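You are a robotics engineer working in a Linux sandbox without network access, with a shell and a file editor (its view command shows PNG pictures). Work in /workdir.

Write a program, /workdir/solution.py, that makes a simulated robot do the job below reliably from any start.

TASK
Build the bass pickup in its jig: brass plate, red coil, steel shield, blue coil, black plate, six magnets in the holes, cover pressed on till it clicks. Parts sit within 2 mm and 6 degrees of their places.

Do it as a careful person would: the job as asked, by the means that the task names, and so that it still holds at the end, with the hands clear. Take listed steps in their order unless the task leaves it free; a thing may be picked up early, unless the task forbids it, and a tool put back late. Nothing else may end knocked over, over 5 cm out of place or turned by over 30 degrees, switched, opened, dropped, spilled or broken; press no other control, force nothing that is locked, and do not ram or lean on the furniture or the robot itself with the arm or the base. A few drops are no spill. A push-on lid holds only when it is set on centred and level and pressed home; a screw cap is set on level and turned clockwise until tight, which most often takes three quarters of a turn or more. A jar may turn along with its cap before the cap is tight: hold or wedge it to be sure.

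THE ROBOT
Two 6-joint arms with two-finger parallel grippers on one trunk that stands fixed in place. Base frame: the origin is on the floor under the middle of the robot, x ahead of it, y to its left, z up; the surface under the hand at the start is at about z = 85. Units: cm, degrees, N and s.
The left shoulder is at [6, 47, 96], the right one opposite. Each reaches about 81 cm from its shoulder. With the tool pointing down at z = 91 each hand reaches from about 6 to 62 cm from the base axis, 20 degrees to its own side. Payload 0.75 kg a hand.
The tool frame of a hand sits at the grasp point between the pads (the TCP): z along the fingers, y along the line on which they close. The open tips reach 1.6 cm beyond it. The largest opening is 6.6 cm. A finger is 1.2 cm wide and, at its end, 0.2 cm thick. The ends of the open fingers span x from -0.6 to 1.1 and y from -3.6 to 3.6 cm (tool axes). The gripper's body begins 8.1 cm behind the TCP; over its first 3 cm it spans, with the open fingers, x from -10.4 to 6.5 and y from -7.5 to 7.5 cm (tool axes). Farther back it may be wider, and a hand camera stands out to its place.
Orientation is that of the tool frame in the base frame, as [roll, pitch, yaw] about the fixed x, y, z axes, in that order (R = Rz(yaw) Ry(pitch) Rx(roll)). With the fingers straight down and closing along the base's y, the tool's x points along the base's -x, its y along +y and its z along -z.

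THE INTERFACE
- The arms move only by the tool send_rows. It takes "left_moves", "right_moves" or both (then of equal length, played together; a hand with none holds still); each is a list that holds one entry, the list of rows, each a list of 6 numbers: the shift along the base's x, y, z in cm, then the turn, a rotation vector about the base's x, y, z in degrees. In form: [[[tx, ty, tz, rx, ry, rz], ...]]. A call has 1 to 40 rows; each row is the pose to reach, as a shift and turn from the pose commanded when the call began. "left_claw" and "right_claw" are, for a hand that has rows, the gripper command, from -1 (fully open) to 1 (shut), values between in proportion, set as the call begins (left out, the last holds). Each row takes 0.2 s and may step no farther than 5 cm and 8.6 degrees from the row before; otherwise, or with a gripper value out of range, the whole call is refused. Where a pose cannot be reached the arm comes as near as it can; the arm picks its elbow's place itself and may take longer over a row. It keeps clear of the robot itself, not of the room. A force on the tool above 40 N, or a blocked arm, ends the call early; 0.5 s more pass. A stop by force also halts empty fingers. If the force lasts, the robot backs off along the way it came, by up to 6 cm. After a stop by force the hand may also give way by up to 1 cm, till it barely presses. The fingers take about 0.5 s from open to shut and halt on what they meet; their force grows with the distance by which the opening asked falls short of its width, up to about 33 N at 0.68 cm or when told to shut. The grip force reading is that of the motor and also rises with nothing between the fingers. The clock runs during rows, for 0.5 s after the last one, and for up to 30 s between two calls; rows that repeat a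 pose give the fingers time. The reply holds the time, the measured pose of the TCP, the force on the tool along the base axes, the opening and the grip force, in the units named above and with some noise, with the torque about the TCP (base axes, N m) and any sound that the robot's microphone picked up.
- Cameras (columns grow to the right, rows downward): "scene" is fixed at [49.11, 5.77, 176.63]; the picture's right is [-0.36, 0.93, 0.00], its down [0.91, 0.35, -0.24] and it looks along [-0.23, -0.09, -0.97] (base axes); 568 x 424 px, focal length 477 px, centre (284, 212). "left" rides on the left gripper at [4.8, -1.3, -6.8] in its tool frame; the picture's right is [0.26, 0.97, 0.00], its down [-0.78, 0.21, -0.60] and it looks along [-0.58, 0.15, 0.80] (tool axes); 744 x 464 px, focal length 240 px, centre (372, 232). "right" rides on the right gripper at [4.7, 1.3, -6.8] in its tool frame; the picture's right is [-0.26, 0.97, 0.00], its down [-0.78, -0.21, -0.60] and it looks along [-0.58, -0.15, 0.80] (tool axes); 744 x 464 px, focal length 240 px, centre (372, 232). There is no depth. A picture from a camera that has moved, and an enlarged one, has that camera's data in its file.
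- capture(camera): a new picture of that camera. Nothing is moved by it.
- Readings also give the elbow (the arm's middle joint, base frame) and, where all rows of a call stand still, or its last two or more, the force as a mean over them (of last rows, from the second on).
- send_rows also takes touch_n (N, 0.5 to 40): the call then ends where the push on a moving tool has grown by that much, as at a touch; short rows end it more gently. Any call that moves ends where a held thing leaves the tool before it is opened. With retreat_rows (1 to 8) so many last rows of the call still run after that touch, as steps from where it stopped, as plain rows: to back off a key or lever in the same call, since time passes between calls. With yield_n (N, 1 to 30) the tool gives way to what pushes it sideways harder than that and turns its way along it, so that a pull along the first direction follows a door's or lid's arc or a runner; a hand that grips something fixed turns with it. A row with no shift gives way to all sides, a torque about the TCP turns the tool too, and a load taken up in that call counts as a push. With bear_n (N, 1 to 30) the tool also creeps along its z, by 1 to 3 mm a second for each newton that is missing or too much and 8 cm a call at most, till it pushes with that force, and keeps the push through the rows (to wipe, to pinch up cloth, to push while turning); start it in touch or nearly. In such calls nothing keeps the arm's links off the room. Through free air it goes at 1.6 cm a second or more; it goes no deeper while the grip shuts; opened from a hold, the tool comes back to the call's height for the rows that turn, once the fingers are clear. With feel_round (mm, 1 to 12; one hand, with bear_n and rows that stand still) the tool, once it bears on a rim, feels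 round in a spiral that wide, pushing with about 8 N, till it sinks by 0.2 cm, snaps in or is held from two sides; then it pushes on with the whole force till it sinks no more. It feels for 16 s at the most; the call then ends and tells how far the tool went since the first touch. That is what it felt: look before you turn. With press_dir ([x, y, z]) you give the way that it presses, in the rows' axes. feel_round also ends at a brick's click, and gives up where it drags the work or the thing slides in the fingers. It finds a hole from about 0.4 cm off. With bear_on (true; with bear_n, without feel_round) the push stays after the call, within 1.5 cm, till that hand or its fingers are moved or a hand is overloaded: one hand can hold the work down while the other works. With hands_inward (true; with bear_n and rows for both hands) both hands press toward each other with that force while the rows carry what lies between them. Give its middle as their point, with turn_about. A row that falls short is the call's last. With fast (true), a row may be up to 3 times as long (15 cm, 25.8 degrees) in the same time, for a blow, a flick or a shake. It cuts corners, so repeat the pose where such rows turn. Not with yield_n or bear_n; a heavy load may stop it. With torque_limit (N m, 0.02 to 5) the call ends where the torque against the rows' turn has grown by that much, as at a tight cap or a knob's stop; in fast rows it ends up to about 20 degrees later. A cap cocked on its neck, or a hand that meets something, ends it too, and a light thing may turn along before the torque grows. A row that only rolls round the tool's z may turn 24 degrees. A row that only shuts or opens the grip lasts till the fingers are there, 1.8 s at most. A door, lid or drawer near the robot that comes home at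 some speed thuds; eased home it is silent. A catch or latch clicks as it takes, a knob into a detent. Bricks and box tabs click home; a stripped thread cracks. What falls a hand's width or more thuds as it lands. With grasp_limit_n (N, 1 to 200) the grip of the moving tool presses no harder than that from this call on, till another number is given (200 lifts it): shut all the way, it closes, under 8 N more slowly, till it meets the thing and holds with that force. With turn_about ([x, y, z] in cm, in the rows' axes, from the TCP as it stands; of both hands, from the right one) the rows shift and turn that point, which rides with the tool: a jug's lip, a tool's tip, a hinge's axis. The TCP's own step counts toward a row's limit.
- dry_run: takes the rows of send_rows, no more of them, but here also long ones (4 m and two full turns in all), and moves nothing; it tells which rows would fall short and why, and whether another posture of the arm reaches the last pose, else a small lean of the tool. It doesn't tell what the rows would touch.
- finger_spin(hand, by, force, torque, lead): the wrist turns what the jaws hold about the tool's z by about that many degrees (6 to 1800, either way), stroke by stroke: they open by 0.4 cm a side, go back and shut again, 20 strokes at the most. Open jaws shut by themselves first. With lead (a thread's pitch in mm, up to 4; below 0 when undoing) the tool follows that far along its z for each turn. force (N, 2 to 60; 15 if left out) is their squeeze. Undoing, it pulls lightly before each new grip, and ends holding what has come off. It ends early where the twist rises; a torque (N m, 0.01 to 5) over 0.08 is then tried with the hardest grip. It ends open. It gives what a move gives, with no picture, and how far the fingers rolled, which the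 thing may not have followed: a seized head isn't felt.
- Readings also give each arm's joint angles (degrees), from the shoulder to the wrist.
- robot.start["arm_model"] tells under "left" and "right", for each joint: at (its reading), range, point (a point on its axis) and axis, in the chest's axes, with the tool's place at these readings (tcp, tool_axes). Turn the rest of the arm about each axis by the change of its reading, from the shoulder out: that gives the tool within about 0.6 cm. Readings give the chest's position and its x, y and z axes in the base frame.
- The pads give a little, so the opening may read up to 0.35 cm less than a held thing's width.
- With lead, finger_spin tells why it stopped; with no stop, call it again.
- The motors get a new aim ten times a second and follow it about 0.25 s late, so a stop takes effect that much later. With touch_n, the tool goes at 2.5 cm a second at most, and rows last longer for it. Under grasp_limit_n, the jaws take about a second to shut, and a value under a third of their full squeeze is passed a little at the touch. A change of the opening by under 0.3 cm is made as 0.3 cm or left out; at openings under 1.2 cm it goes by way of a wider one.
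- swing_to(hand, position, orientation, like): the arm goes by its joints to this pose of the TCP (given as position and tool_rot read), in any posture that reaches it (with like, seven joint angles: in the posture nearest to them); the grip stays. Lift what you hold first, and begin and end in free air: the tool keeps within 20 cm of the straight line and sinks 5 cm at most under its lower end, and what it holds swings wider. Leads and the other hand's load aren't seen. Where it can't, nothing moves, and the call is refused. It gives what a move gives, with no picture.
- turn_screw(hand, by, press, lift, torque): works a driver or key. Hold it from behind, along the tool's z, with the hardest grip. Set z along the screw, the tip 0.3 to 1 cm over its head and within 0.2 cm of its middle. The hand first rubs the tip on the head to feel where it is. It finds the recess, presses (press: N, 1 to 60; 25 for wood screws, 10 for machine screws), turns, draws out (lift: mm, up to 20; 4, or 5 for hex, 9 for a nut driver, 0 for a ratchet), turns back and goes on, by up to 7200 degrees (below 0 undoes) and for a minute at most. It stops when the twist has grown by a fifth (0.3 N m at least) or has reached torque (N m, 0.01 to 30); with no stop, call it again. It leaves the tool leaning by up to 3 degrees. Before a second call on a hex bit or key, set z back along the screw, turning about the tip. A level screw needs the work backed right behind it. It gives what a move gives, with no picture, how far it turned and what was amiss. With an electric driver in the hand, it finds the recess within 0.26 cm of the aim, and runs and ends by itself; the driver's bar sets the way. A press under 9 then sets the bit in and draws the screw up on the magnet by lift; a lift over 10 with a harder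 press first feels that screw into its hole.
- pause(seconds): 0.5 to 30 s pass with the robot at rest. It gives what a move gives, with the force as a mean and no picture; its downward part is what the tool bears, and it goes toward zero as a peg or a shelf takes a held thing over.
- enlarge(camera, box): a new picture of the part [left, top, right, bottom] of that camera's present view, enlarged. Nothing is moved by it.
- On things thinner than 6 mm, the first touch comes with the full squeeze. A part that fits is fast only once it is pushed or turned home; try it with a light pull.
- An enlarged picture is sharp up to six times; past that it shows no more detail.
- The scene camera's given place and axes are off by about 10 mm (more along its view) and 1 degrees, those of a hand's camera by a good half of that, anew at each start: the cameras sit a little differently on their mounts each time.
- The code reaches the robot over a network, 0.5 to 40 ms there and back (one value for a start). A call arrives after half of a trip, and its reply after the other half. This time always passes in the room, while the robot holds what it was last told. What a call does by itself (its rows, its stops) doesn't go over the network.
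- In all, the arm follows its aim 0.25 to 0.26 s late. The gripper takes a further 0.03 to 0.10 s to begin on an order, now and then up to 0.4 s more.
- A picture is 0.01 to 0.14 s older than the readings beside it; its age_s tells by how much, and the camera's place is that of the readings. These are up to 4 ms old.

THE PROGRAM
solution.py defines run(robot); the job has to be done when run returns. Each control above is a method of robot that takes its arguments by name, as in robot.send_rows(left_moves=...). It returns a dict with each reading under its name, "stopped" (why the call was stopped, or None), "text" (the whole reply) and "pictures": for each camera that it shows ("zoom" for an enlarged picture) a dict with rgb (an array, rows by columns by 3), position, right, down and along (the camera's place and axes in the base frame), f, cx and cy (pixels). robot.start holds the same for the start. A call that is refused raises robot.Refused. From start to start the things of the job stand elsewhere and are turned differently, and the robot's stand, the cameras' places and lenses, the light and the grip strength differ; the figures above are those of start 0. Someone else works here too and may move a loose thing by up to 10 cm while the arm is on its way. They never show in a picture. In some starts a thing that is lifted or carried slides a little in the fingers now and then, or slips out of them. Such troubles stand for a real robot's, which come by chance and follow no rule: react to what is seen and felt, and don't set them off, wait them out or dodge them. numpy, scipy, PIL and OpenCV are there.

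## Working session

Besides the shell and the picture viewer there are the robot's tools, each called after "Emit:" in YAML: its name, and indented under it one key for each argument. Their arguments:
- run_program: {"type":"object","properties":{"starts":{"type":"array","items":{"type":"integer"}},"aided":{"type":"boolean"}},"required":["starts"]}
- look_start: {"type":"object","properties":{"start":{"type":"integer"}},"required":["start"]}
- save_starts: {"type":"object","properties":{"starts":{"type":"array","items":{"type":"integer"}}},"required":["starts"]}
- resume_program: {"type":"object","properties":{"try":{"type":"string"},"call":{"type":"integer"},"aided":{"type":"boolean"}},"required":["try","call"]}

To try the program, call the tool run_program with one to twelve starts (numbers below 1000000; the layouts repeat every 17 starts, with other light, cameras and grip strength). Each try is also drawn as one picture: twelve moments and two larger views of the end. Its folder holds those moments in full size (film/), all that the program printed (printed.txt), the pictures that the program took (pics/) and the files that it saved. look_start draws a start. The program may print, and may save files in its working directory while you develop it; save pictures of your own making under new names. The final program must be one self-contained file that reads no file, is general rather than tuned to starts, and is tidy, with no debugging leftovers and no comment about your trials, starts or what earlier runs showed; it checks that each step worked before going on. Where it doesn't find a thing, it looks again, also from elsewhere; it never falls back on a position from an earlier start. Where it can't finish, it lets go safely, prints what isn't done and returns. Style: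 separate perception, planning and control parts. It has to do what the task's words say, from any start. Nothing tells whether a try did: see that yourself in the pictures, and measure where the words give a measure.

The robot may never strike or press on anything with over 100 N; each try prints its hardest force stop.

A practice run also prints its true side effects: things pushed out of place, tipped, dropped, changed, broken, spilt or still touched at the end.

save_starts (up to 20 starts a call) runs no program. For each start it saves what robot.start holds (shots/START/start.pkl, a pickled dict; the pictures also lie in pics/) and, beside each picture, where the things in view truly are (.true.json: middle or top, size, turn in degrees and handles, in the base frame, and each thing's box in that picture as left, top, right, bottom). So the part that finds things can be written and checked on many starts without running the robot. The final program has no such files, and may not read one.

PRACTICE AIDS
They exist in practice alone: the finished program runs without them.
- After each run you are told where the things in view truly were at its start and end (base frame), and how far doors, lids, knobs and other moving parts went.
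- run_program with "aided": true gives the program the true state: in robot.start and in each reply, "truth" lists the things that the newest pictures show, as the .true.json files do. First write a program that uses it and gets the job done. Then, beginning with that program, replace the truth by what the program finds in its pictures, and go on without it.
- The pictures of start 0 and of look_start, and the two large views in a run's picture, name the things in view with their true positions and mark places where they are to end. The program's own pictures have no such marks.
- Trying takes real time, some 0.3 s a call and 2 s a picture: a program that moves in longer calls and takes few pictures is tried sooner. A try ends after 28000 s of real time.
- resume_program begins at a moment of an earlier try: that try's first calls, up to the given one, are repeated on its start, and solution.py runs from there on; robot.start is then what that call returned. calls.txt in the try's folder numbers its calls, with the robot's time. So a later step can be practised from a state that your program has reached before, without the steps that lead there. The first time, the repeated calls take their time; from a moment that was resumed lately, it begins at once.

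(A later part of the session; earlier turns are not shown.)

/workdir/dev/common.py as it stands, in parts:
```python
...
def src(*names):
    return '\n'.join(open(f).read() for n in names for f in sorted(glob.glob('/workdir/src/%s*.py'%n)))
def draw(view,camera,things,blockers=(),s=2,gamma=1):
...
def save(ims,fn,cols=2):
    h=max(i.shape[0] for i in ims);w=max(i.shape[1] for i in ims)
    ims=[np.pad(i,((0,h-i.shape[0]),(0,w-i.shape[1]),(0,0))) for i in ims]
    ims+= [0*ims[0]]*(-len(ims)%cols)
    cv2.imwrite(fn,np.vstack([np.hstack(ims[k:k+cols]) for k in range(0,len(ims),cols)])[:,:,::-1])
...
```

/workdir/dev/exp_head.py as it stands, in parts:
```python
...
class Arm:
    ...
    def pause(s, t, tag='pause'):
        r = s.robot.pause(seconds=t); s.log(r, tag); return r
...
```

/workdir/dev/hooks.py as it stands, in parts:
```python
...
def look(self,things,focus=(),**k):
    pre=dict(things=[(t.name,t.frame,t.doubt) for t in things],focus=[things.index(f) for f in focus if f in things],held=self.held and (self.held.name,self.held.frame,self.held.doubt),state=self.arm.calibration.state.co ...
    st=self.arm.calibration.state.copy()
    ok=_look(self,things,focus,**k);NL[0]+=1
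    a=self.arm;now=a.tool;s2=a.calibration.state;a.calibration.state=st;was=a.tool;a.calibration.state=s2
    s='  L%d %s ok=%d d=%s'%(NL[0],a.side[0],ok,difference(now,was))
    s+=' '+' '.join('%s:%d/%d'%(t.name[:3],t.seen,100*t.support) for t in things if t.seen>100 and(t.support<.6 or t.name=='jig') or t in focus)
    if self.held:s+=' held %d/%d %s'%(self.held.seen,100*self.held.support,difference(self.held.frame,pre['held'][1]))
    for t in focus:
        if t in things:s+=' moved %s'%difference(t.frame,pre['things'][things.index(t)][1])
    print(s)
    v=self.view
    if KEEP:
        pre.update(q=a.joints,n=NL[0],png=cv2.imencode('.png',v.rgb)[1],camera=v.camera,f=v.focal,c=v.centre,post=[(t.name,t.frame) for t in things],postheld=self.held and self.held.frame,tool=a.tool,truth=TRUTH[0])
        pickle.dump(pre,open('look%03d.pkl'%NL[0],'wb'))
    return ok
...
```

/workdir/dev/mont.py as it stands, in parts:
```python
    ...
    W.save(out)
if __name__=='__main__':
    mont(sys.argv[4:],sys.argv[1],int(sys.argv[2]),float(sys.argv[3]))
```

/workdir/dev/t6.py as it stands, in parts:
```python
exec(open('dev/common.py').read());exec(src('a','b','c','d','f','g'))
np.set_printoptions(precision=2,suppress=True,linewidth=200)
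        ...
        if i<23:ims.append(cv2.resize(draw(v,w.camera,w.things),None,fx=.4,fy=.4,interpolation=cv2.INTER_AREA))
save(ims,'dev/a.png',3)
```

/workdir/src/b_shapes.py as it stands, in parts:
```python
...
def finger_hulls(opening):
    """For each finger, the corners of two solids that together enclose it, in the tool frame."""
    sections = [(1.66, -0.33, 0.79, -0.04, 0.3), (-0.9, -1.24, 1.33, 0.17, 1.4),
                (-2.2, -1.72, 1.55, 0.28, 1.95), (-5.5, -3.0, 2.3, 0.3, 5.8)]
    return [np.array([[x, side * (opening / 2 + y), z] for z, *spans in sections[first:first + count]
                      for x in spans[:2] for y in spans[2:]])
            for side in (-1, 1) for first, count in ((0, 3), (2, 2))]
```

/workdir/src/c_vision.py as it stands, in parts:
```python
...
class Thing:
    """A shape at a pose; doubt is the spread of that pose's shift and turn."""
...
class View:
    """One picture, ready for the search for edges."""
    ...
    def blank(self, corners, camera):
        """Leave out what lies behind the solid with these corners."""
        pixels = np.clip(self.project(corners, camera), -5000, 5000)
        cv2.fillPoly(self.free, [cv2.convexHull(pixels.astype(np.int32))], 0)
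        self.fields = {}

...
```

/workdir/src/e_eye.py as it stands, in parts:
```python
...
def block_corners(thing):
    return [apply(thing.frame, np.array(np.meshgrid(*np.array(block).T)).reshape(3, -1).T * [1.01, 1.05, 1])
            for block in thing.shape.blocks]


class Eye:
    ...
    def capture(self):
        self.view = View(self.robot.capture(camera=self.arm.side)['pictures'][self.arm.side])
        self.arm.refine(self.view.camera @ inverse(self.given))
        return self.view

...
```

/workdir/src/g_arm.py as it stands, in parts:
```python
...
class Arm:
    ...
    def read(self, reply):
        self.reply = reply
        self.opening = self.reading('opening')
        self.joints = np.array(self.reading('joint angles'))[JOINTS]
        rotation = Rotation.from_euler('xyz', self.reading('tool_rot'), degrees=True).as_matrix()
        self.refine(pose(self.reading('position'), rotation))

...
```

```bash
cd /workdir && head -32 runs/012_start0/printed.txt; cat > dev/show.py <<'E'
# usage: show.py rundir n n n ... [crop=x0,y0,x1,y1] [s=scale] [raw]
exec(open('dev/common.py').read());exec(src('a','b','c','d','e'))
def load(d,n):
    L=pickle.load(open(f'{d}/look{int(n):03d}.pkl','rb'));c=L['camera']
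    v=View(dict(rgb=cv2.imdecode(L['png'],1),position=c[:3,3],right=c[:3,0],down=c[:3,1],along=c[:3,2],f=L['f'],cx=L['c'][0],cy=L['c'][1]))
    return L,v
if __name__=='__main__' and len(sys.argv)>2:
    d=sys.argv[1];ims=[];opt=dict(a.split('=') for a in sys.argv[2:] if '=' in a);s=int(opt.get('s',1))
    x0,y0,x1,y1=map(int,opt.get('crop','0,0,744,464').split(','))
    for n in [a for a in sys.argv[2:] if a.isdigit()]:
        L,v=load(d,n);cam=L['tool']@L['mount']
        for h in finger_hulls(L['opening']):v.blank(h,L['mount'])
        W=[Thing(a,f) for a,f in L['post']]
        if 'raw' in sys.argv: im=cv2.resize(v.rgb,None,fx=s,fy=s,interpolation=cv2.INTER_CUBIC)
        else:
            if L['held']:
                h=Thing(L['held'][0],L['tool']@L['postheld']);ih=draw(v,cam,[h],s=s)
                for c in block_corners(h):v.blank(c,cam)
            im=draw(v,cam,W,s=s)
            if L['held']:m=np.any(ih!=draw(v,cam,[],s=s),axis=2);im[m]=ih[m]
        im=np.ascontiguousarray(im[y0*s:y1*s,x0*s:x1*s]);cv2.putText(im,n,(4,16),0,.6,(255,255,0),2);ims.append(im)
    save(ims,'dev/a.png',int(opt.get('cols',2)))
E
python dev/show.py runs/012_start0 7 10 11 12 19 20 crop=170,0,570,330 s=2 cols=3; python - <<'E'
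import pickle
for n in (12,20):
    L=pickle.load(open('/workdir/runs/012_start0/look%03d.pkl'%n,'rb'));print([t for t in (L['truth'] if isinstance(L['truth'],list) else L['truth']['things']) if t['name'] in('brass plate','red coil')])
print(pickle.load(open('/workdir/runs/012_start0/log.pkl','rb'))[20]['text'])
E
```

```text
  L1 l ok=1 d=[-1.95  0.47 -0.05 -1.01  0.07 -1.65] jig:748/86 moved [ 0.14 -0.04  0.    0.   -0.   -0.18]
  L2 l ok=1 d=[-0.07  0.04  0.02 -0.03 -0.02 -0.01] jig:605/91 moved [-0.    0.   -0.    0.    0.   -0.07]
  L3 r ok=1 d=[-1.36  1.02 -0.2  -2.45 -3.78 -3.25] jig:839/94 moved [-0. -0.  0. -0. -0. -0.]
  L4 r ok=1 d=[ 0.    0.02  0.05 -0.04 -0.26  0.06] jig:548/93 moved [ 0. -0.  0. -0.  0.  0.]
== take brass plate left tilt 10 call 16 t=41
  L5 l ok=1 d=[-0.01  0.01 -0.06  0.06 -0.03  0.  ] bra:782/88 moved [-0.1  -0.02 -0.   -0.   -0.   -0.12]
  L6 l ok=1 d=[ 0.02 -0.01  0.2  -0.12 -0.14 -0.  ] bra:775/76 moved [ 0.01  0.    0.    0.   -0.    0.02]
  settle (0.3, 1.0, 0.5) n=1 True [ 0.12 -0.34  0.85 -1.34 -1.28 -0.15] -> [ 0.06  0.06  0.34 -0.69 -0.48  0.  ]
  settle (0.15,) n=2 True [ 0.06  0.06 -0.56 -0.69 -0.48  0.  ] -> [ 0.08  0.04  0.04 -0.13 -0.1  -0.02]
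  L7 l ok=1 d=[-0.03  0.01 -0.16  0.12  0.06  0.  ] bra:1022/72 moved [ 0.01  0.01  0.    0.   -0.   -0.05]
  settle (0.15,) n=2 True [ 0.11  0.04 -0.32 -0.25 -0.16 -0.07] -> [ 0.06  0.06  0.07  0.06  0.05 -0.14]
  settle (0.15,) n=2 True [ 0.06  0.06 -0.08  0.06  0.05 -0.14] -> [ 0.02 -0.02  0.02  0.03  0.12 -0.15]
  shut: opening 3.34 force 33.4
== put brass plate  left tilt 10 call 30 t=59
  L8 l ok=1 d=[ 0.19 -0.15 -0.   -0.14 -0.3   0.09] jig:363/90 held 927/80 [-0.04  0.04 -0.05  0.31 -0.83  0.11]
  L9 l ok=1 d=[ 0.01 -0.03  0.03 -0.03 -0.02  0.01] jig:458/90 bla:107/52 held 932/79 [-0.   -0.01 -0.01 -0.01 -0.06 -0.  ]
  settle (0.2, 0.5, 0.5) n=2 True [-0.04 -0.05 -0.98  0.2  -0.15  0.21] -> [ 0.    0.16  0.18  0.34  0.53 -0.04]
  settle (0.1,) n=2 True [ 0.    0.16 -0.62  0.34  0.53 -0.04] -> [ 0.01  0.1  -0.04  0.26  0.51 -0.02]
  L10 l ok=1 d=[ 0.03 -0.01  0.01 -0.02  0.01 -0.04] jig:683/88 held 932/81 [ 0.   -0.01  0.    0.06  0.05  0.01]
  settle (0.035,) n=3 True [ 0.09 -0.06 -0.25  0.04  0.35  0.09] -> [-0.02  0.02  0.02 -0.19  0.12 -0.1 ]
  settle (0.3,) n=2 False [-0.11  0.07 -0.28  0.22  0.47 -0.18] -> [-0.13  0.08 -0.26  0.8   0.86 -0.26]
  L11 l ok=1 d=[-0.02 -0.01 -0.    0.02  0.02 -0.04] jig:775/84 held 920/85 [-0.   -0.01  0.01  0.92  1.31  0.01]
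  L12 l ok=1 d=[ 0.03 -0.03 -0.03 -0.01 -0.13  0.01] jig:869/87 bra:680/77 moved [ 0.04  0.05 -0.   -0.15  0.16  0.58]
== take red coil right tilt 10 call 52 t=87
  L13 r ok=1 d=[ 0.13 -0.01  0.12 -0.17 -0.11  0.06] red:1390/86 moved [-0.01  0.   -0.    0.    0.    0.1 ]
  L14 r ok=1 d=[-0.    0.01 -0.   -0.01 -0.12  0.07] red:1567/88 moved [-0.   -0.    0.    0.    0.   -0.01]
  settle (0.3, 1.0, 0.5) n=1 True [ 0.06  0.04 -0.83  0.33  0.12 -0.11] -> [ 0.03 -0.06 -0.07 -0.22  0.51 -0.11]
  settle (0.15,) n=2 True [ 0.03 -0.06 -0.97 -0.22  0.51 -0.11] -> [ 0.05 -0.03  0.25 -0.66  0.83 -0.24]
  L15 r ok=1 d=[ 0.02 -0.03  0.02  0.11 -0.07  0.  ] red:1707/89 moved [-0.    0.    0.    0.    0.    0.04]
  settle (0.15,) n=2 True [ 0.03 -0.   -0.67 -0.8   0.88 -0.22] -> [-0.07 -0.06 -0.12 -1.29  1.22 -0.16]
  settle (0.15,) n=6 False [-0.07 -0.06 -0.27 -1.29  1.22 -0.16] -> [-0.06 -0.06 -0.1  -1.31  1.26 -0.13]
  shut: opening 2.58 force 32.3
[{'name': 'brass plate', 'centre': [34.5, 4.2, 88.1], 'size': [13.2, 3.4, 2.9], 'yaw': -90.0, 'tilt': 2, 'foot_top_z': [86.4, 89.7]}, {'name': 'red coil', 'centre': [48.2, -7.3, 86.8], 'size': [12.2, 2.7, 1.0], 'yaw': 1.0, 'tilt': 0, 'foot_top_z': [86.3, 87.3]}]
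[{'name': 'brass plate', 'centre': [34.5, 4.4, 88.1], 'size': [13.2, 3.4, 2.9], 'yaw': -90.0, 'tilt': 2, 'foot_top_z': [86.4, 89.7]}, {'name': 'red coil', 'centre': [34.6, 4.4, 87.6], 'size': [12.2, 2.7, 1.0], 'yaw': 90.0, 'tilt': 2, 'foot_top_z': [86.9, 88.3]}]
time: 56.1
left_position: [46.99, 5.8, 87.94]
left_tool_rot: [179.1, 9.9, -178.4]
left_force: [20.6, -20.5, 0.1]
left_torque: [0.29, 0.42, 0.08]
left_opening: 5.02
left_grasp_force: 0.0
left_joint angles: [47.9, 48.2, 0.0, 49.4, -8.3, 76.8, 51.0]
left_elbow: [23.59, 27.49, 111.6]
right_position: [29.08, -42.54, 107.98]
right_tool_rot: [174.2, 1.7, -177.4]
right_force: [7.2, 2.3, 1.2]
right_torque: [-0.03, -0.19, -0.05]
right_opening: 6.61
right_grasp_force: 0.0
right_joint angles: [6.1, -24.9, 0.0, 110.8, 5.7, 92.0, 3.7]
right_elbow: [-1.21, -47.78, 125.7]
left joints allow a turn about the tool's z of: [220.0, -120.0]
chest position: [0.0, 0.02, 96.0]
chest axes: [[1.0, 0.0, 0.0], [0.0, 1.0, 0.0], [0.0, 0.0, 1.0]]
```

View /workdir/dev/a.png

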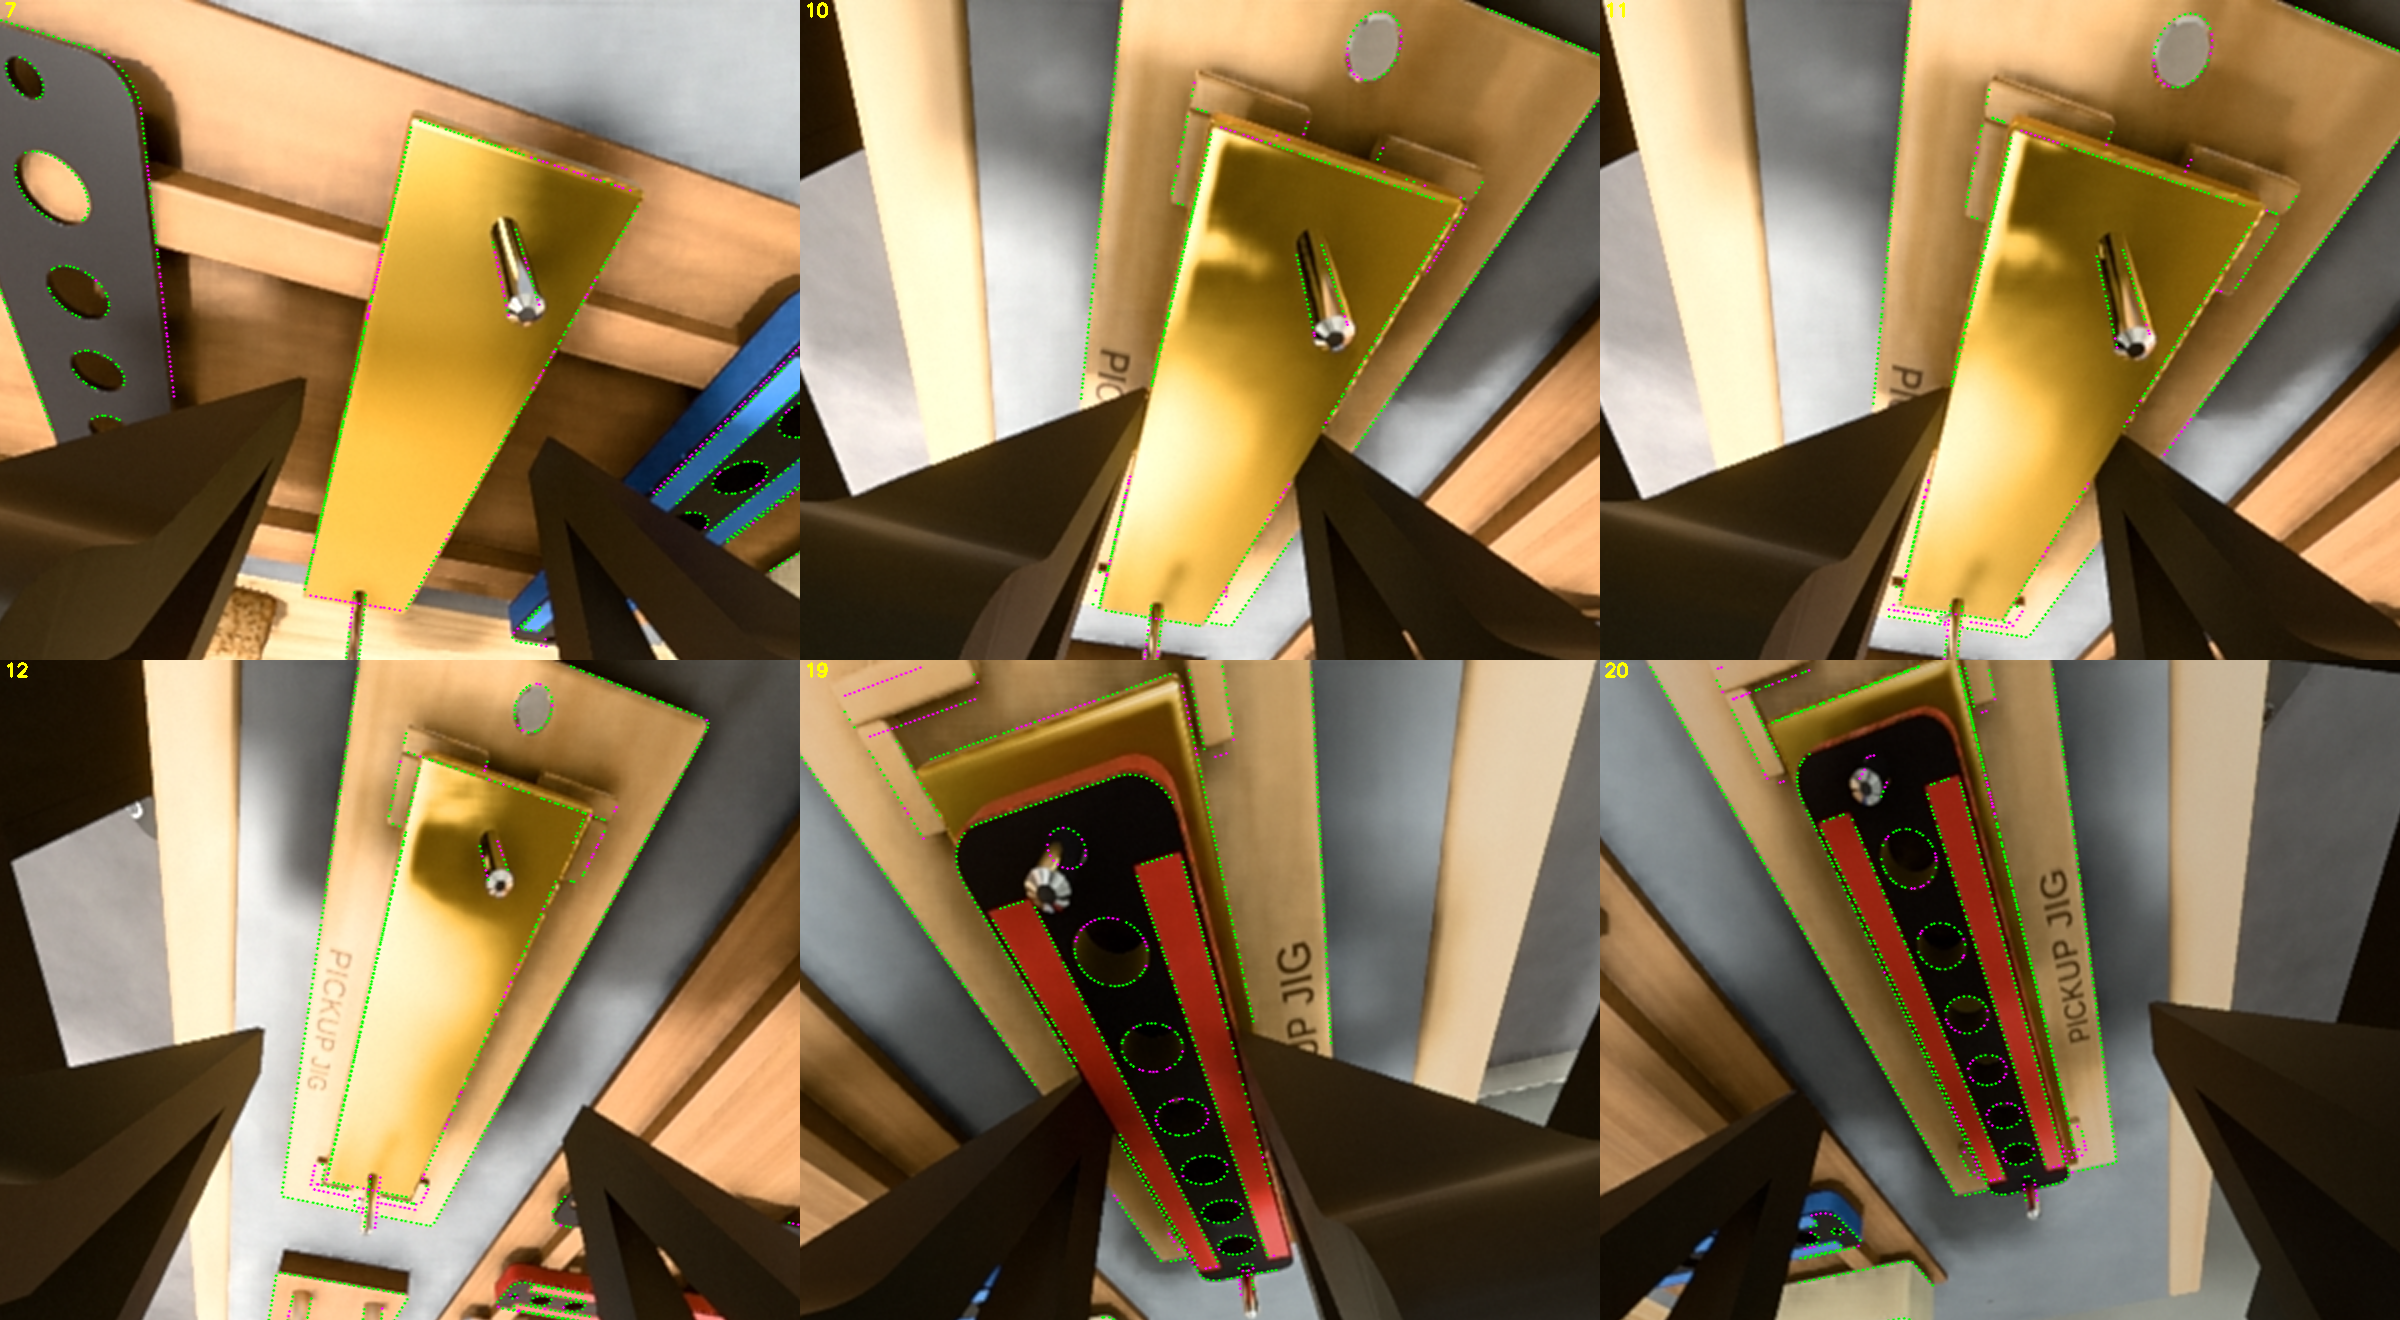

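```bash
cd /workdir && grep -n capture runs/012_start0/calls.txt | sed -n 10,22p; cat > solution.py <<'E'
import pickle
def run(robot):
    P=[]
    for b in ([340,10,500,110],[350,80,510,180],[280,250,440,350]):
        P.append(dict(robot.enlarge(camera='left',box=b)['pictures']['zoom']))
    pickle.dump(P,open('z.pkl','wb'))
E
```

```text
20:20 32.6 s capture
22:22 36.8 s capture
25:25 46.4 s capture
27:27 48.0 s capture
31:31 51.9 s capture
39:39 64.1 s capture
41:41 65.9 s capture
46:46 70.8 s capture
54:54 77.6 s capture
58:58 83.1 s capture
61:61 92.0 s capture
63:63 93.8 s capture
67:67 97.7 s capture
```

Emit:
resume_program:
  try: "012_start0"
  call: 46

```text
start 0: the program ran to its end; ended at 71 s after 3 calls; force stops 0; side effects: pu plate is still touched; picture: runs/013_start0/film.png
truly, at the start (base frame, cm): brass plate middle [48.1, 5.5, 87.7], turned 1.0 degrees; red coil middle [48.2, -7.3, 86.8], turned 1.0 degrees; steel shield middle [48.3, -13.5, 86.4], turned 1.0 degrees; blue coil middle [48.1, 11.9, 86.8], turned 1.0 degrees; black plate middle [48.2, -1.1, 86.4], turned 1.0 degrees; pole magnet middle [33.2, -12.6, 86.9], turned -90.0 degrees; pole magnet middle [33.2, -16.6, 86.9], turned -90.0 degrees; pole magnet middle [33.2, -20.6, 86.9], turned -90.0 degrees; pole magnet middle [37.0, -12.6, 86.9], turned -90.0 degrees; pole magnet middle [37.0, -16.6, 86.9], turned -90.0 degrees; pole magnet middle [37.0, -20.6, 86.9], turned -90.0 degrees; pickup cover middle [48.0, 18.5, 87.6], turned 1.0 degrees; magnet rack middle [35.1, -16.6, 85.7], turned -90.0 degrees; pickup parts rack middle [48.1, 2.3, 85.6], turned -89.0 degrees; sanding block middle [63.0, -1.0, 86.5], turned -10.0 degrees; felt buffing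 block middle [63.0, -13.0, 86.5], turned -78.0 degrees
truly, at the end (base frame, cm): brass plate middle [34.5, 4.2, 88.7], turned -90.0 degrees; red coil middle [48.2, -7.3, 86.8], turned 1.0 degrees; steel shield middle [48.3, -13.5, 86.4], turned 1.0 degrees; blue coil middle [48.1, 11.9, 86.8], turned 1.0 degrees; black plate middle [48.2, -1.1, 86.4], turned 1.0 degrees; pole magnet middle [33.2, -12.6, 86.9], turned -90.0 degrees; pole magnet middle [33.2, -16.6, 86.9], turned -90.0 degrees; pole magnet middle [33.2, -20.6, 86.9], turned -90.0 degrees; pole magnet middle [37.0, -12.6, 86.9], turned -90.0 degrees; pole magnet middle [37.0, -16.6, 86.9], turned -90.0 degrees; pole magnet middle [37.0, -20.6, 86.9], turned -90.0 degrees; pickup cover middle [48.0, 18.5, 87.6], turned 1.0 degrees; pickup parts rack middle [48.1, 2.3, 85.6], turned -89.0 degrees; magnet rack middle [35.1, -16.6, 85.7], turned -90.0 degrees; sanding block middle [63.0, -1.0, 86.5], turned -10.0 degrees; felt buffing block middle [63.0, -13.0, 86.5], turned -78.0 degrees
```

```bash
cd /workdir && python - <<'E'
exec(open('dev/common.py').read());exec(src('a'))
P=pickle.load(open('runs/013_start0/z.pkl','rb'));print([(p['rgb'].shape,p['f'],p['cx']) for p in P])
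save([p['rgb'] for p in P],'dev/a.png',2)
E
```

```text
[((464, 744, 3), 1112.4, 149.3), ((464, 744, 3), 1112.4, 102.9), ((464, 744, 3), 1112.4, 427.7)]
```

View /workdir/dev/a.png

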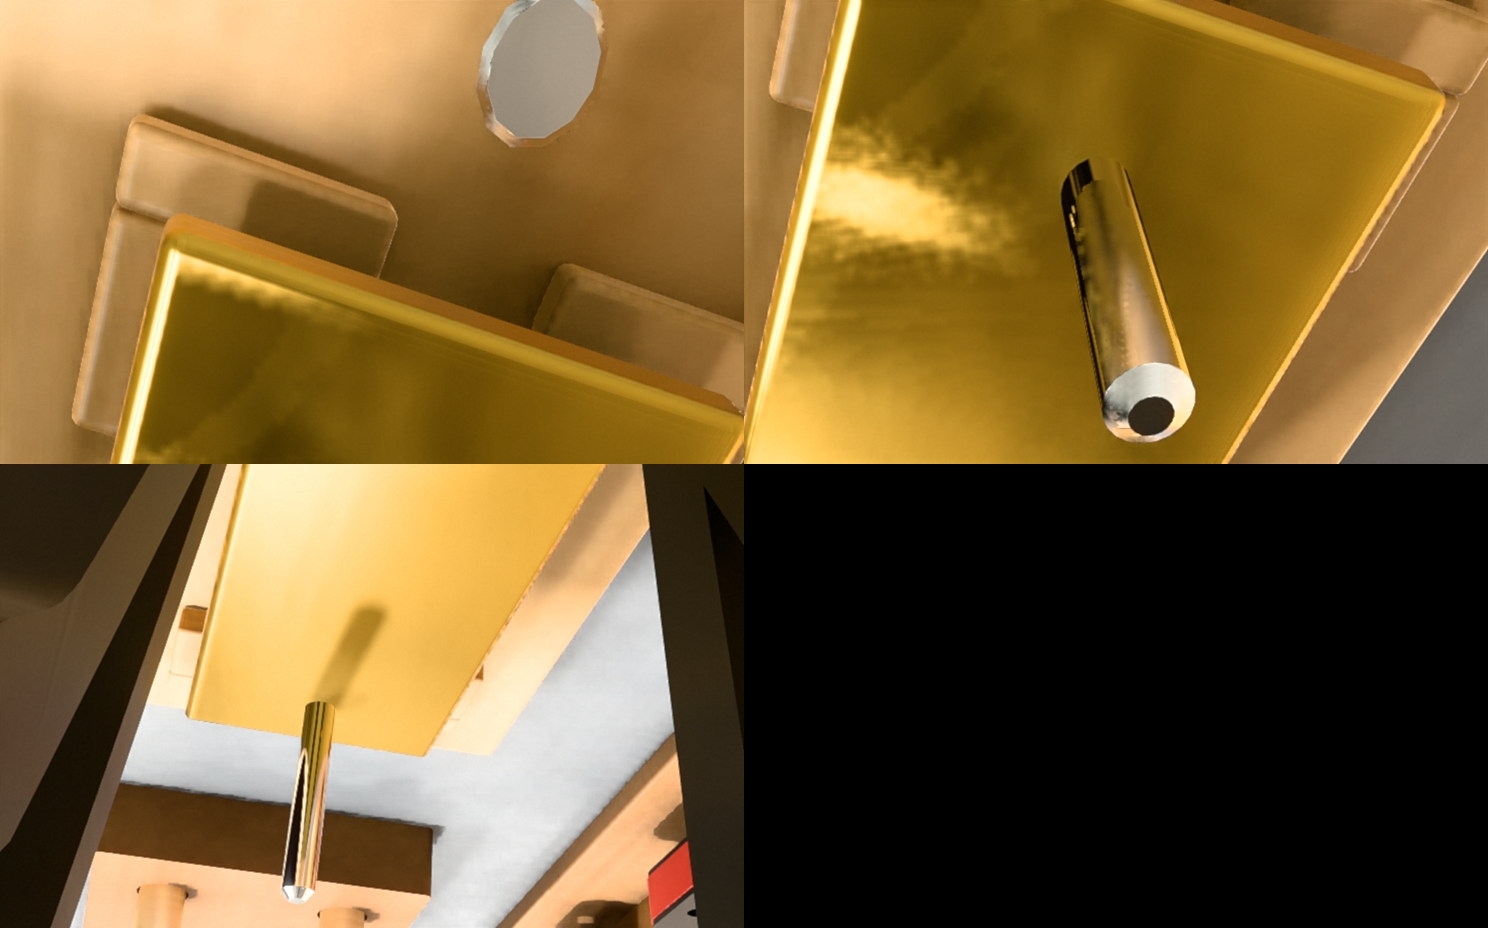

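```bash
cd /workdir && cat > solution.py <<'E'
def run(robot):
    def show(r):print('|'.join(l for l in r['text'].split('\n') if not l.startswith(('right_','chest','left_joint','left_elb','left joints'))))
    show(robot.pause(seconds=0.5))
    show(robot.send_rows(left_moves=[[[0]*6]*3],bear_n=8,feel_round=4,press_dir=[0,0,-1]))
    show(robot.send_rows(left_moves=[[[0]*6]*3]))
    r=robot.capture(camera='left');print([t for t in r['truth'] if 'brass' in t['name']])
    show(robot.send_rows(left_moves=[[[0,0,.5,0,0,0]]*3]))
    show(robot.send_rows(left_moves=[[[0,0,.5,0,0,0]]*3]))
    show(robot.send_rows(left_moves=[[[0,0,.5,0,0,0]]*3]))
    show(robot.send_rows(left_moves=[[[0,0,.5,0,0,0]]*3]))
E
```

```text
(no output)
```

Emit:
resume_program:
  try: "012_start0"
  call: 53
  aided: true

```text
start 0: the program ran to its end; ended at 101 s after 8 calls; force stops 0; side effects: pu plate is still touched; picture: runs/014_start0/film.png
truly, at the start (base frame, cm): brass plate middle [48.1, 5.5, 87.7], turned 1.0 degrees; red coil middle [48.2, -7.3, 86.8], turned 1.0 degrees; steel shield middle [48.3, -13.5, 86.4], turned 1.0 degrees; blue coil middle [48.1, 11.9, 86.8], turned 1.0 degrees; black plate middle [48.2, -1.1, 86.4], turned 1.0 degrees; pole magnet middle [33.2, -12.6, 86.9], turned -90.0 degrees; pole magnet middle [33.2, -16.6, 86.9], turned -90.0 degrees; pole magnet middle [33.2, -20.6, 86.9], turned -90.0 degrees; pole magnet middle [37.0, -12.6, 86.9], turned -90.0 degrees; pole magnet middle [37.0, -16.6, 86.9], turned -90.0 degrees; pole magnet middle [37.0, -20.6, 86.9], turned -90.0 degrees; pickup cover middle [48.0, 18.5, 87.6], turned 1.0 degrees; magnet rack middle [35.1, -16.6, 85.7], turned -90.0 degrees; pickup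 parts rack middle [48.1, 2.3, 85.6], turned -89.0 degrees; sanding block middle [63.0, -1.0, 86.5], turned -10.0 degrees; felt buffing block middle [63.0, -13.0, 86.5], turned -78.0 degrees
truly, at the end (base frame, cm): brass plate middle [34.5, 4.1, 88.2], turned -89.0 degrees; red coil middle [48.2, -7.3, 86.8], turned 1.0 degrees; steel shield middle [48.3, -13.5, 86.4], turned 1.0 degrees; blue coil middle [48.1, 11.9, 86.8], turned 1.0 degrees; black plate middle [48.2, -1.1, 86.4], turned 1.0 degrees; pole magnet middle [33.2, -12.6, 86.9], turned -90.0 degrees; pole magnet middle [33.2, -16.6, 86.9], turned -90.0 degrees; pole magnet middle [33.2, -20.6, 86.9], turned -90.0 degrees; pole magnet middle [37.0, -12.6, 86.9], turned -90.0 degrees; pole magnet middle [37.0, -16.6, 86.9], turned -90.0 degrees; pole magnet middle [37.0, -20.6, 86.9], turned -90.0 degrees; pickup cover middle [48.0, 18.5, 87.6], turned 1.0 degrees; pickup parts rack middle [48.1, 2.3, 85.6], turned -89.0 degrees; magnet rack middle [35.1, -16.6, 85.7], turned -90.0 degrees; sanding block middle [63.0, -1.0, 86.5], turned -10.0 degrees; felt buffing block middle [63.0, -13.0, 86.5], turned -78.0 degrees
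time: 78.6|left_position: [34.75, 5.96, 88.25]|left_tool_rot: [179.4, 9.3, 91.3]|left_force: [10.2, -13.2, 10.4]|left_mean force: [11.42, -12.88, 10.64]|left_torque: [0.51, 0.4, -0.17]|left_opening: 3.34|left_grasp_force: 32.7
time: 95.3|left_position: [34.79, 5.71, 88.19]|left_tool_rot: [179.4, 10.5, 91.9]|left_force: [-6.9, 10.8, 15.4]|left_mean force: [-0.14, 1.3, 11.1]|left_torque: [0.38, 0.66, -0.1]|left_opening: 3.34|left_grasp_force: 33.2|the left tool went since the first touch: [0.03, -0.22, -0.08]
time: 96.4|left_position: [34.79, 5.71, 88.19]|left_tool_rot: [179.3, 10.4, 91.8]|left_force: [-7.5, 10.0, 15.9]|left_mean force: [-7.11, 10.53, 15.79]|left_torque: [0.3, 0.33, -0.07]|left_opening: 3.34|left_grasp_force: 32.7
[{'name': 'brass plate', 'centre': [34.6, 3.9, 88.1], 'size': [13.2, 3.4, 2.9], 'yaw': -89.0, 'tilt': 2, 'foot_top_z': [86.4, 89.7]}]
time: 97.6|left_position: [34.78, 5.71, 88.19]|left_tool_rot: [179.4, 10.4, 91.8]|left_force: [-11.5, 14.9, 7.6]|left_mean force: [-10.88, 14.33, 7.88]|left_torque: [-0.22, -0.11, -0.04]|left_opening: 3.34|left_grasp_force: 32.8
time: 98.7|left_position: [34.78, 5.71, 88.18]|left_tool_rot: [179.7, 10.0, 91.8]|left_force: [-11.7, 14.6, 1.0]|left_mean force: [-11.29, 15.12, 1.15]|left_torque: [-0.52, -0.25, 0.03]|left_opening: 3.34|left_grasp_force: 33.9
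time: 99.8|left_position: [34.72, 5.8, 88.24]|left_tool_rot: [-180.0, 9.6, 91.9]|left_force: [-10.2, 13.7, -2.7]|left_mean force: [-10.5, 14.56, -2.55]|left_torque: [-0.45, -0.26, 0.06]|left_opening: 3.34|left_grasp_force: 32.8
time: 100.9|left_position: [34.72, 5.89, 88.34]|left_tool_rot: [-179.9, 9.3, 92.0]|left_force: [-9.2, 13.8, -4.7]|left_mean force: [-10.02, 13.69, -4.18]|left_torque: [-0.36, -0.21, 0.04]|left_opening: 3.34|left_grasp_force: 33.5
```

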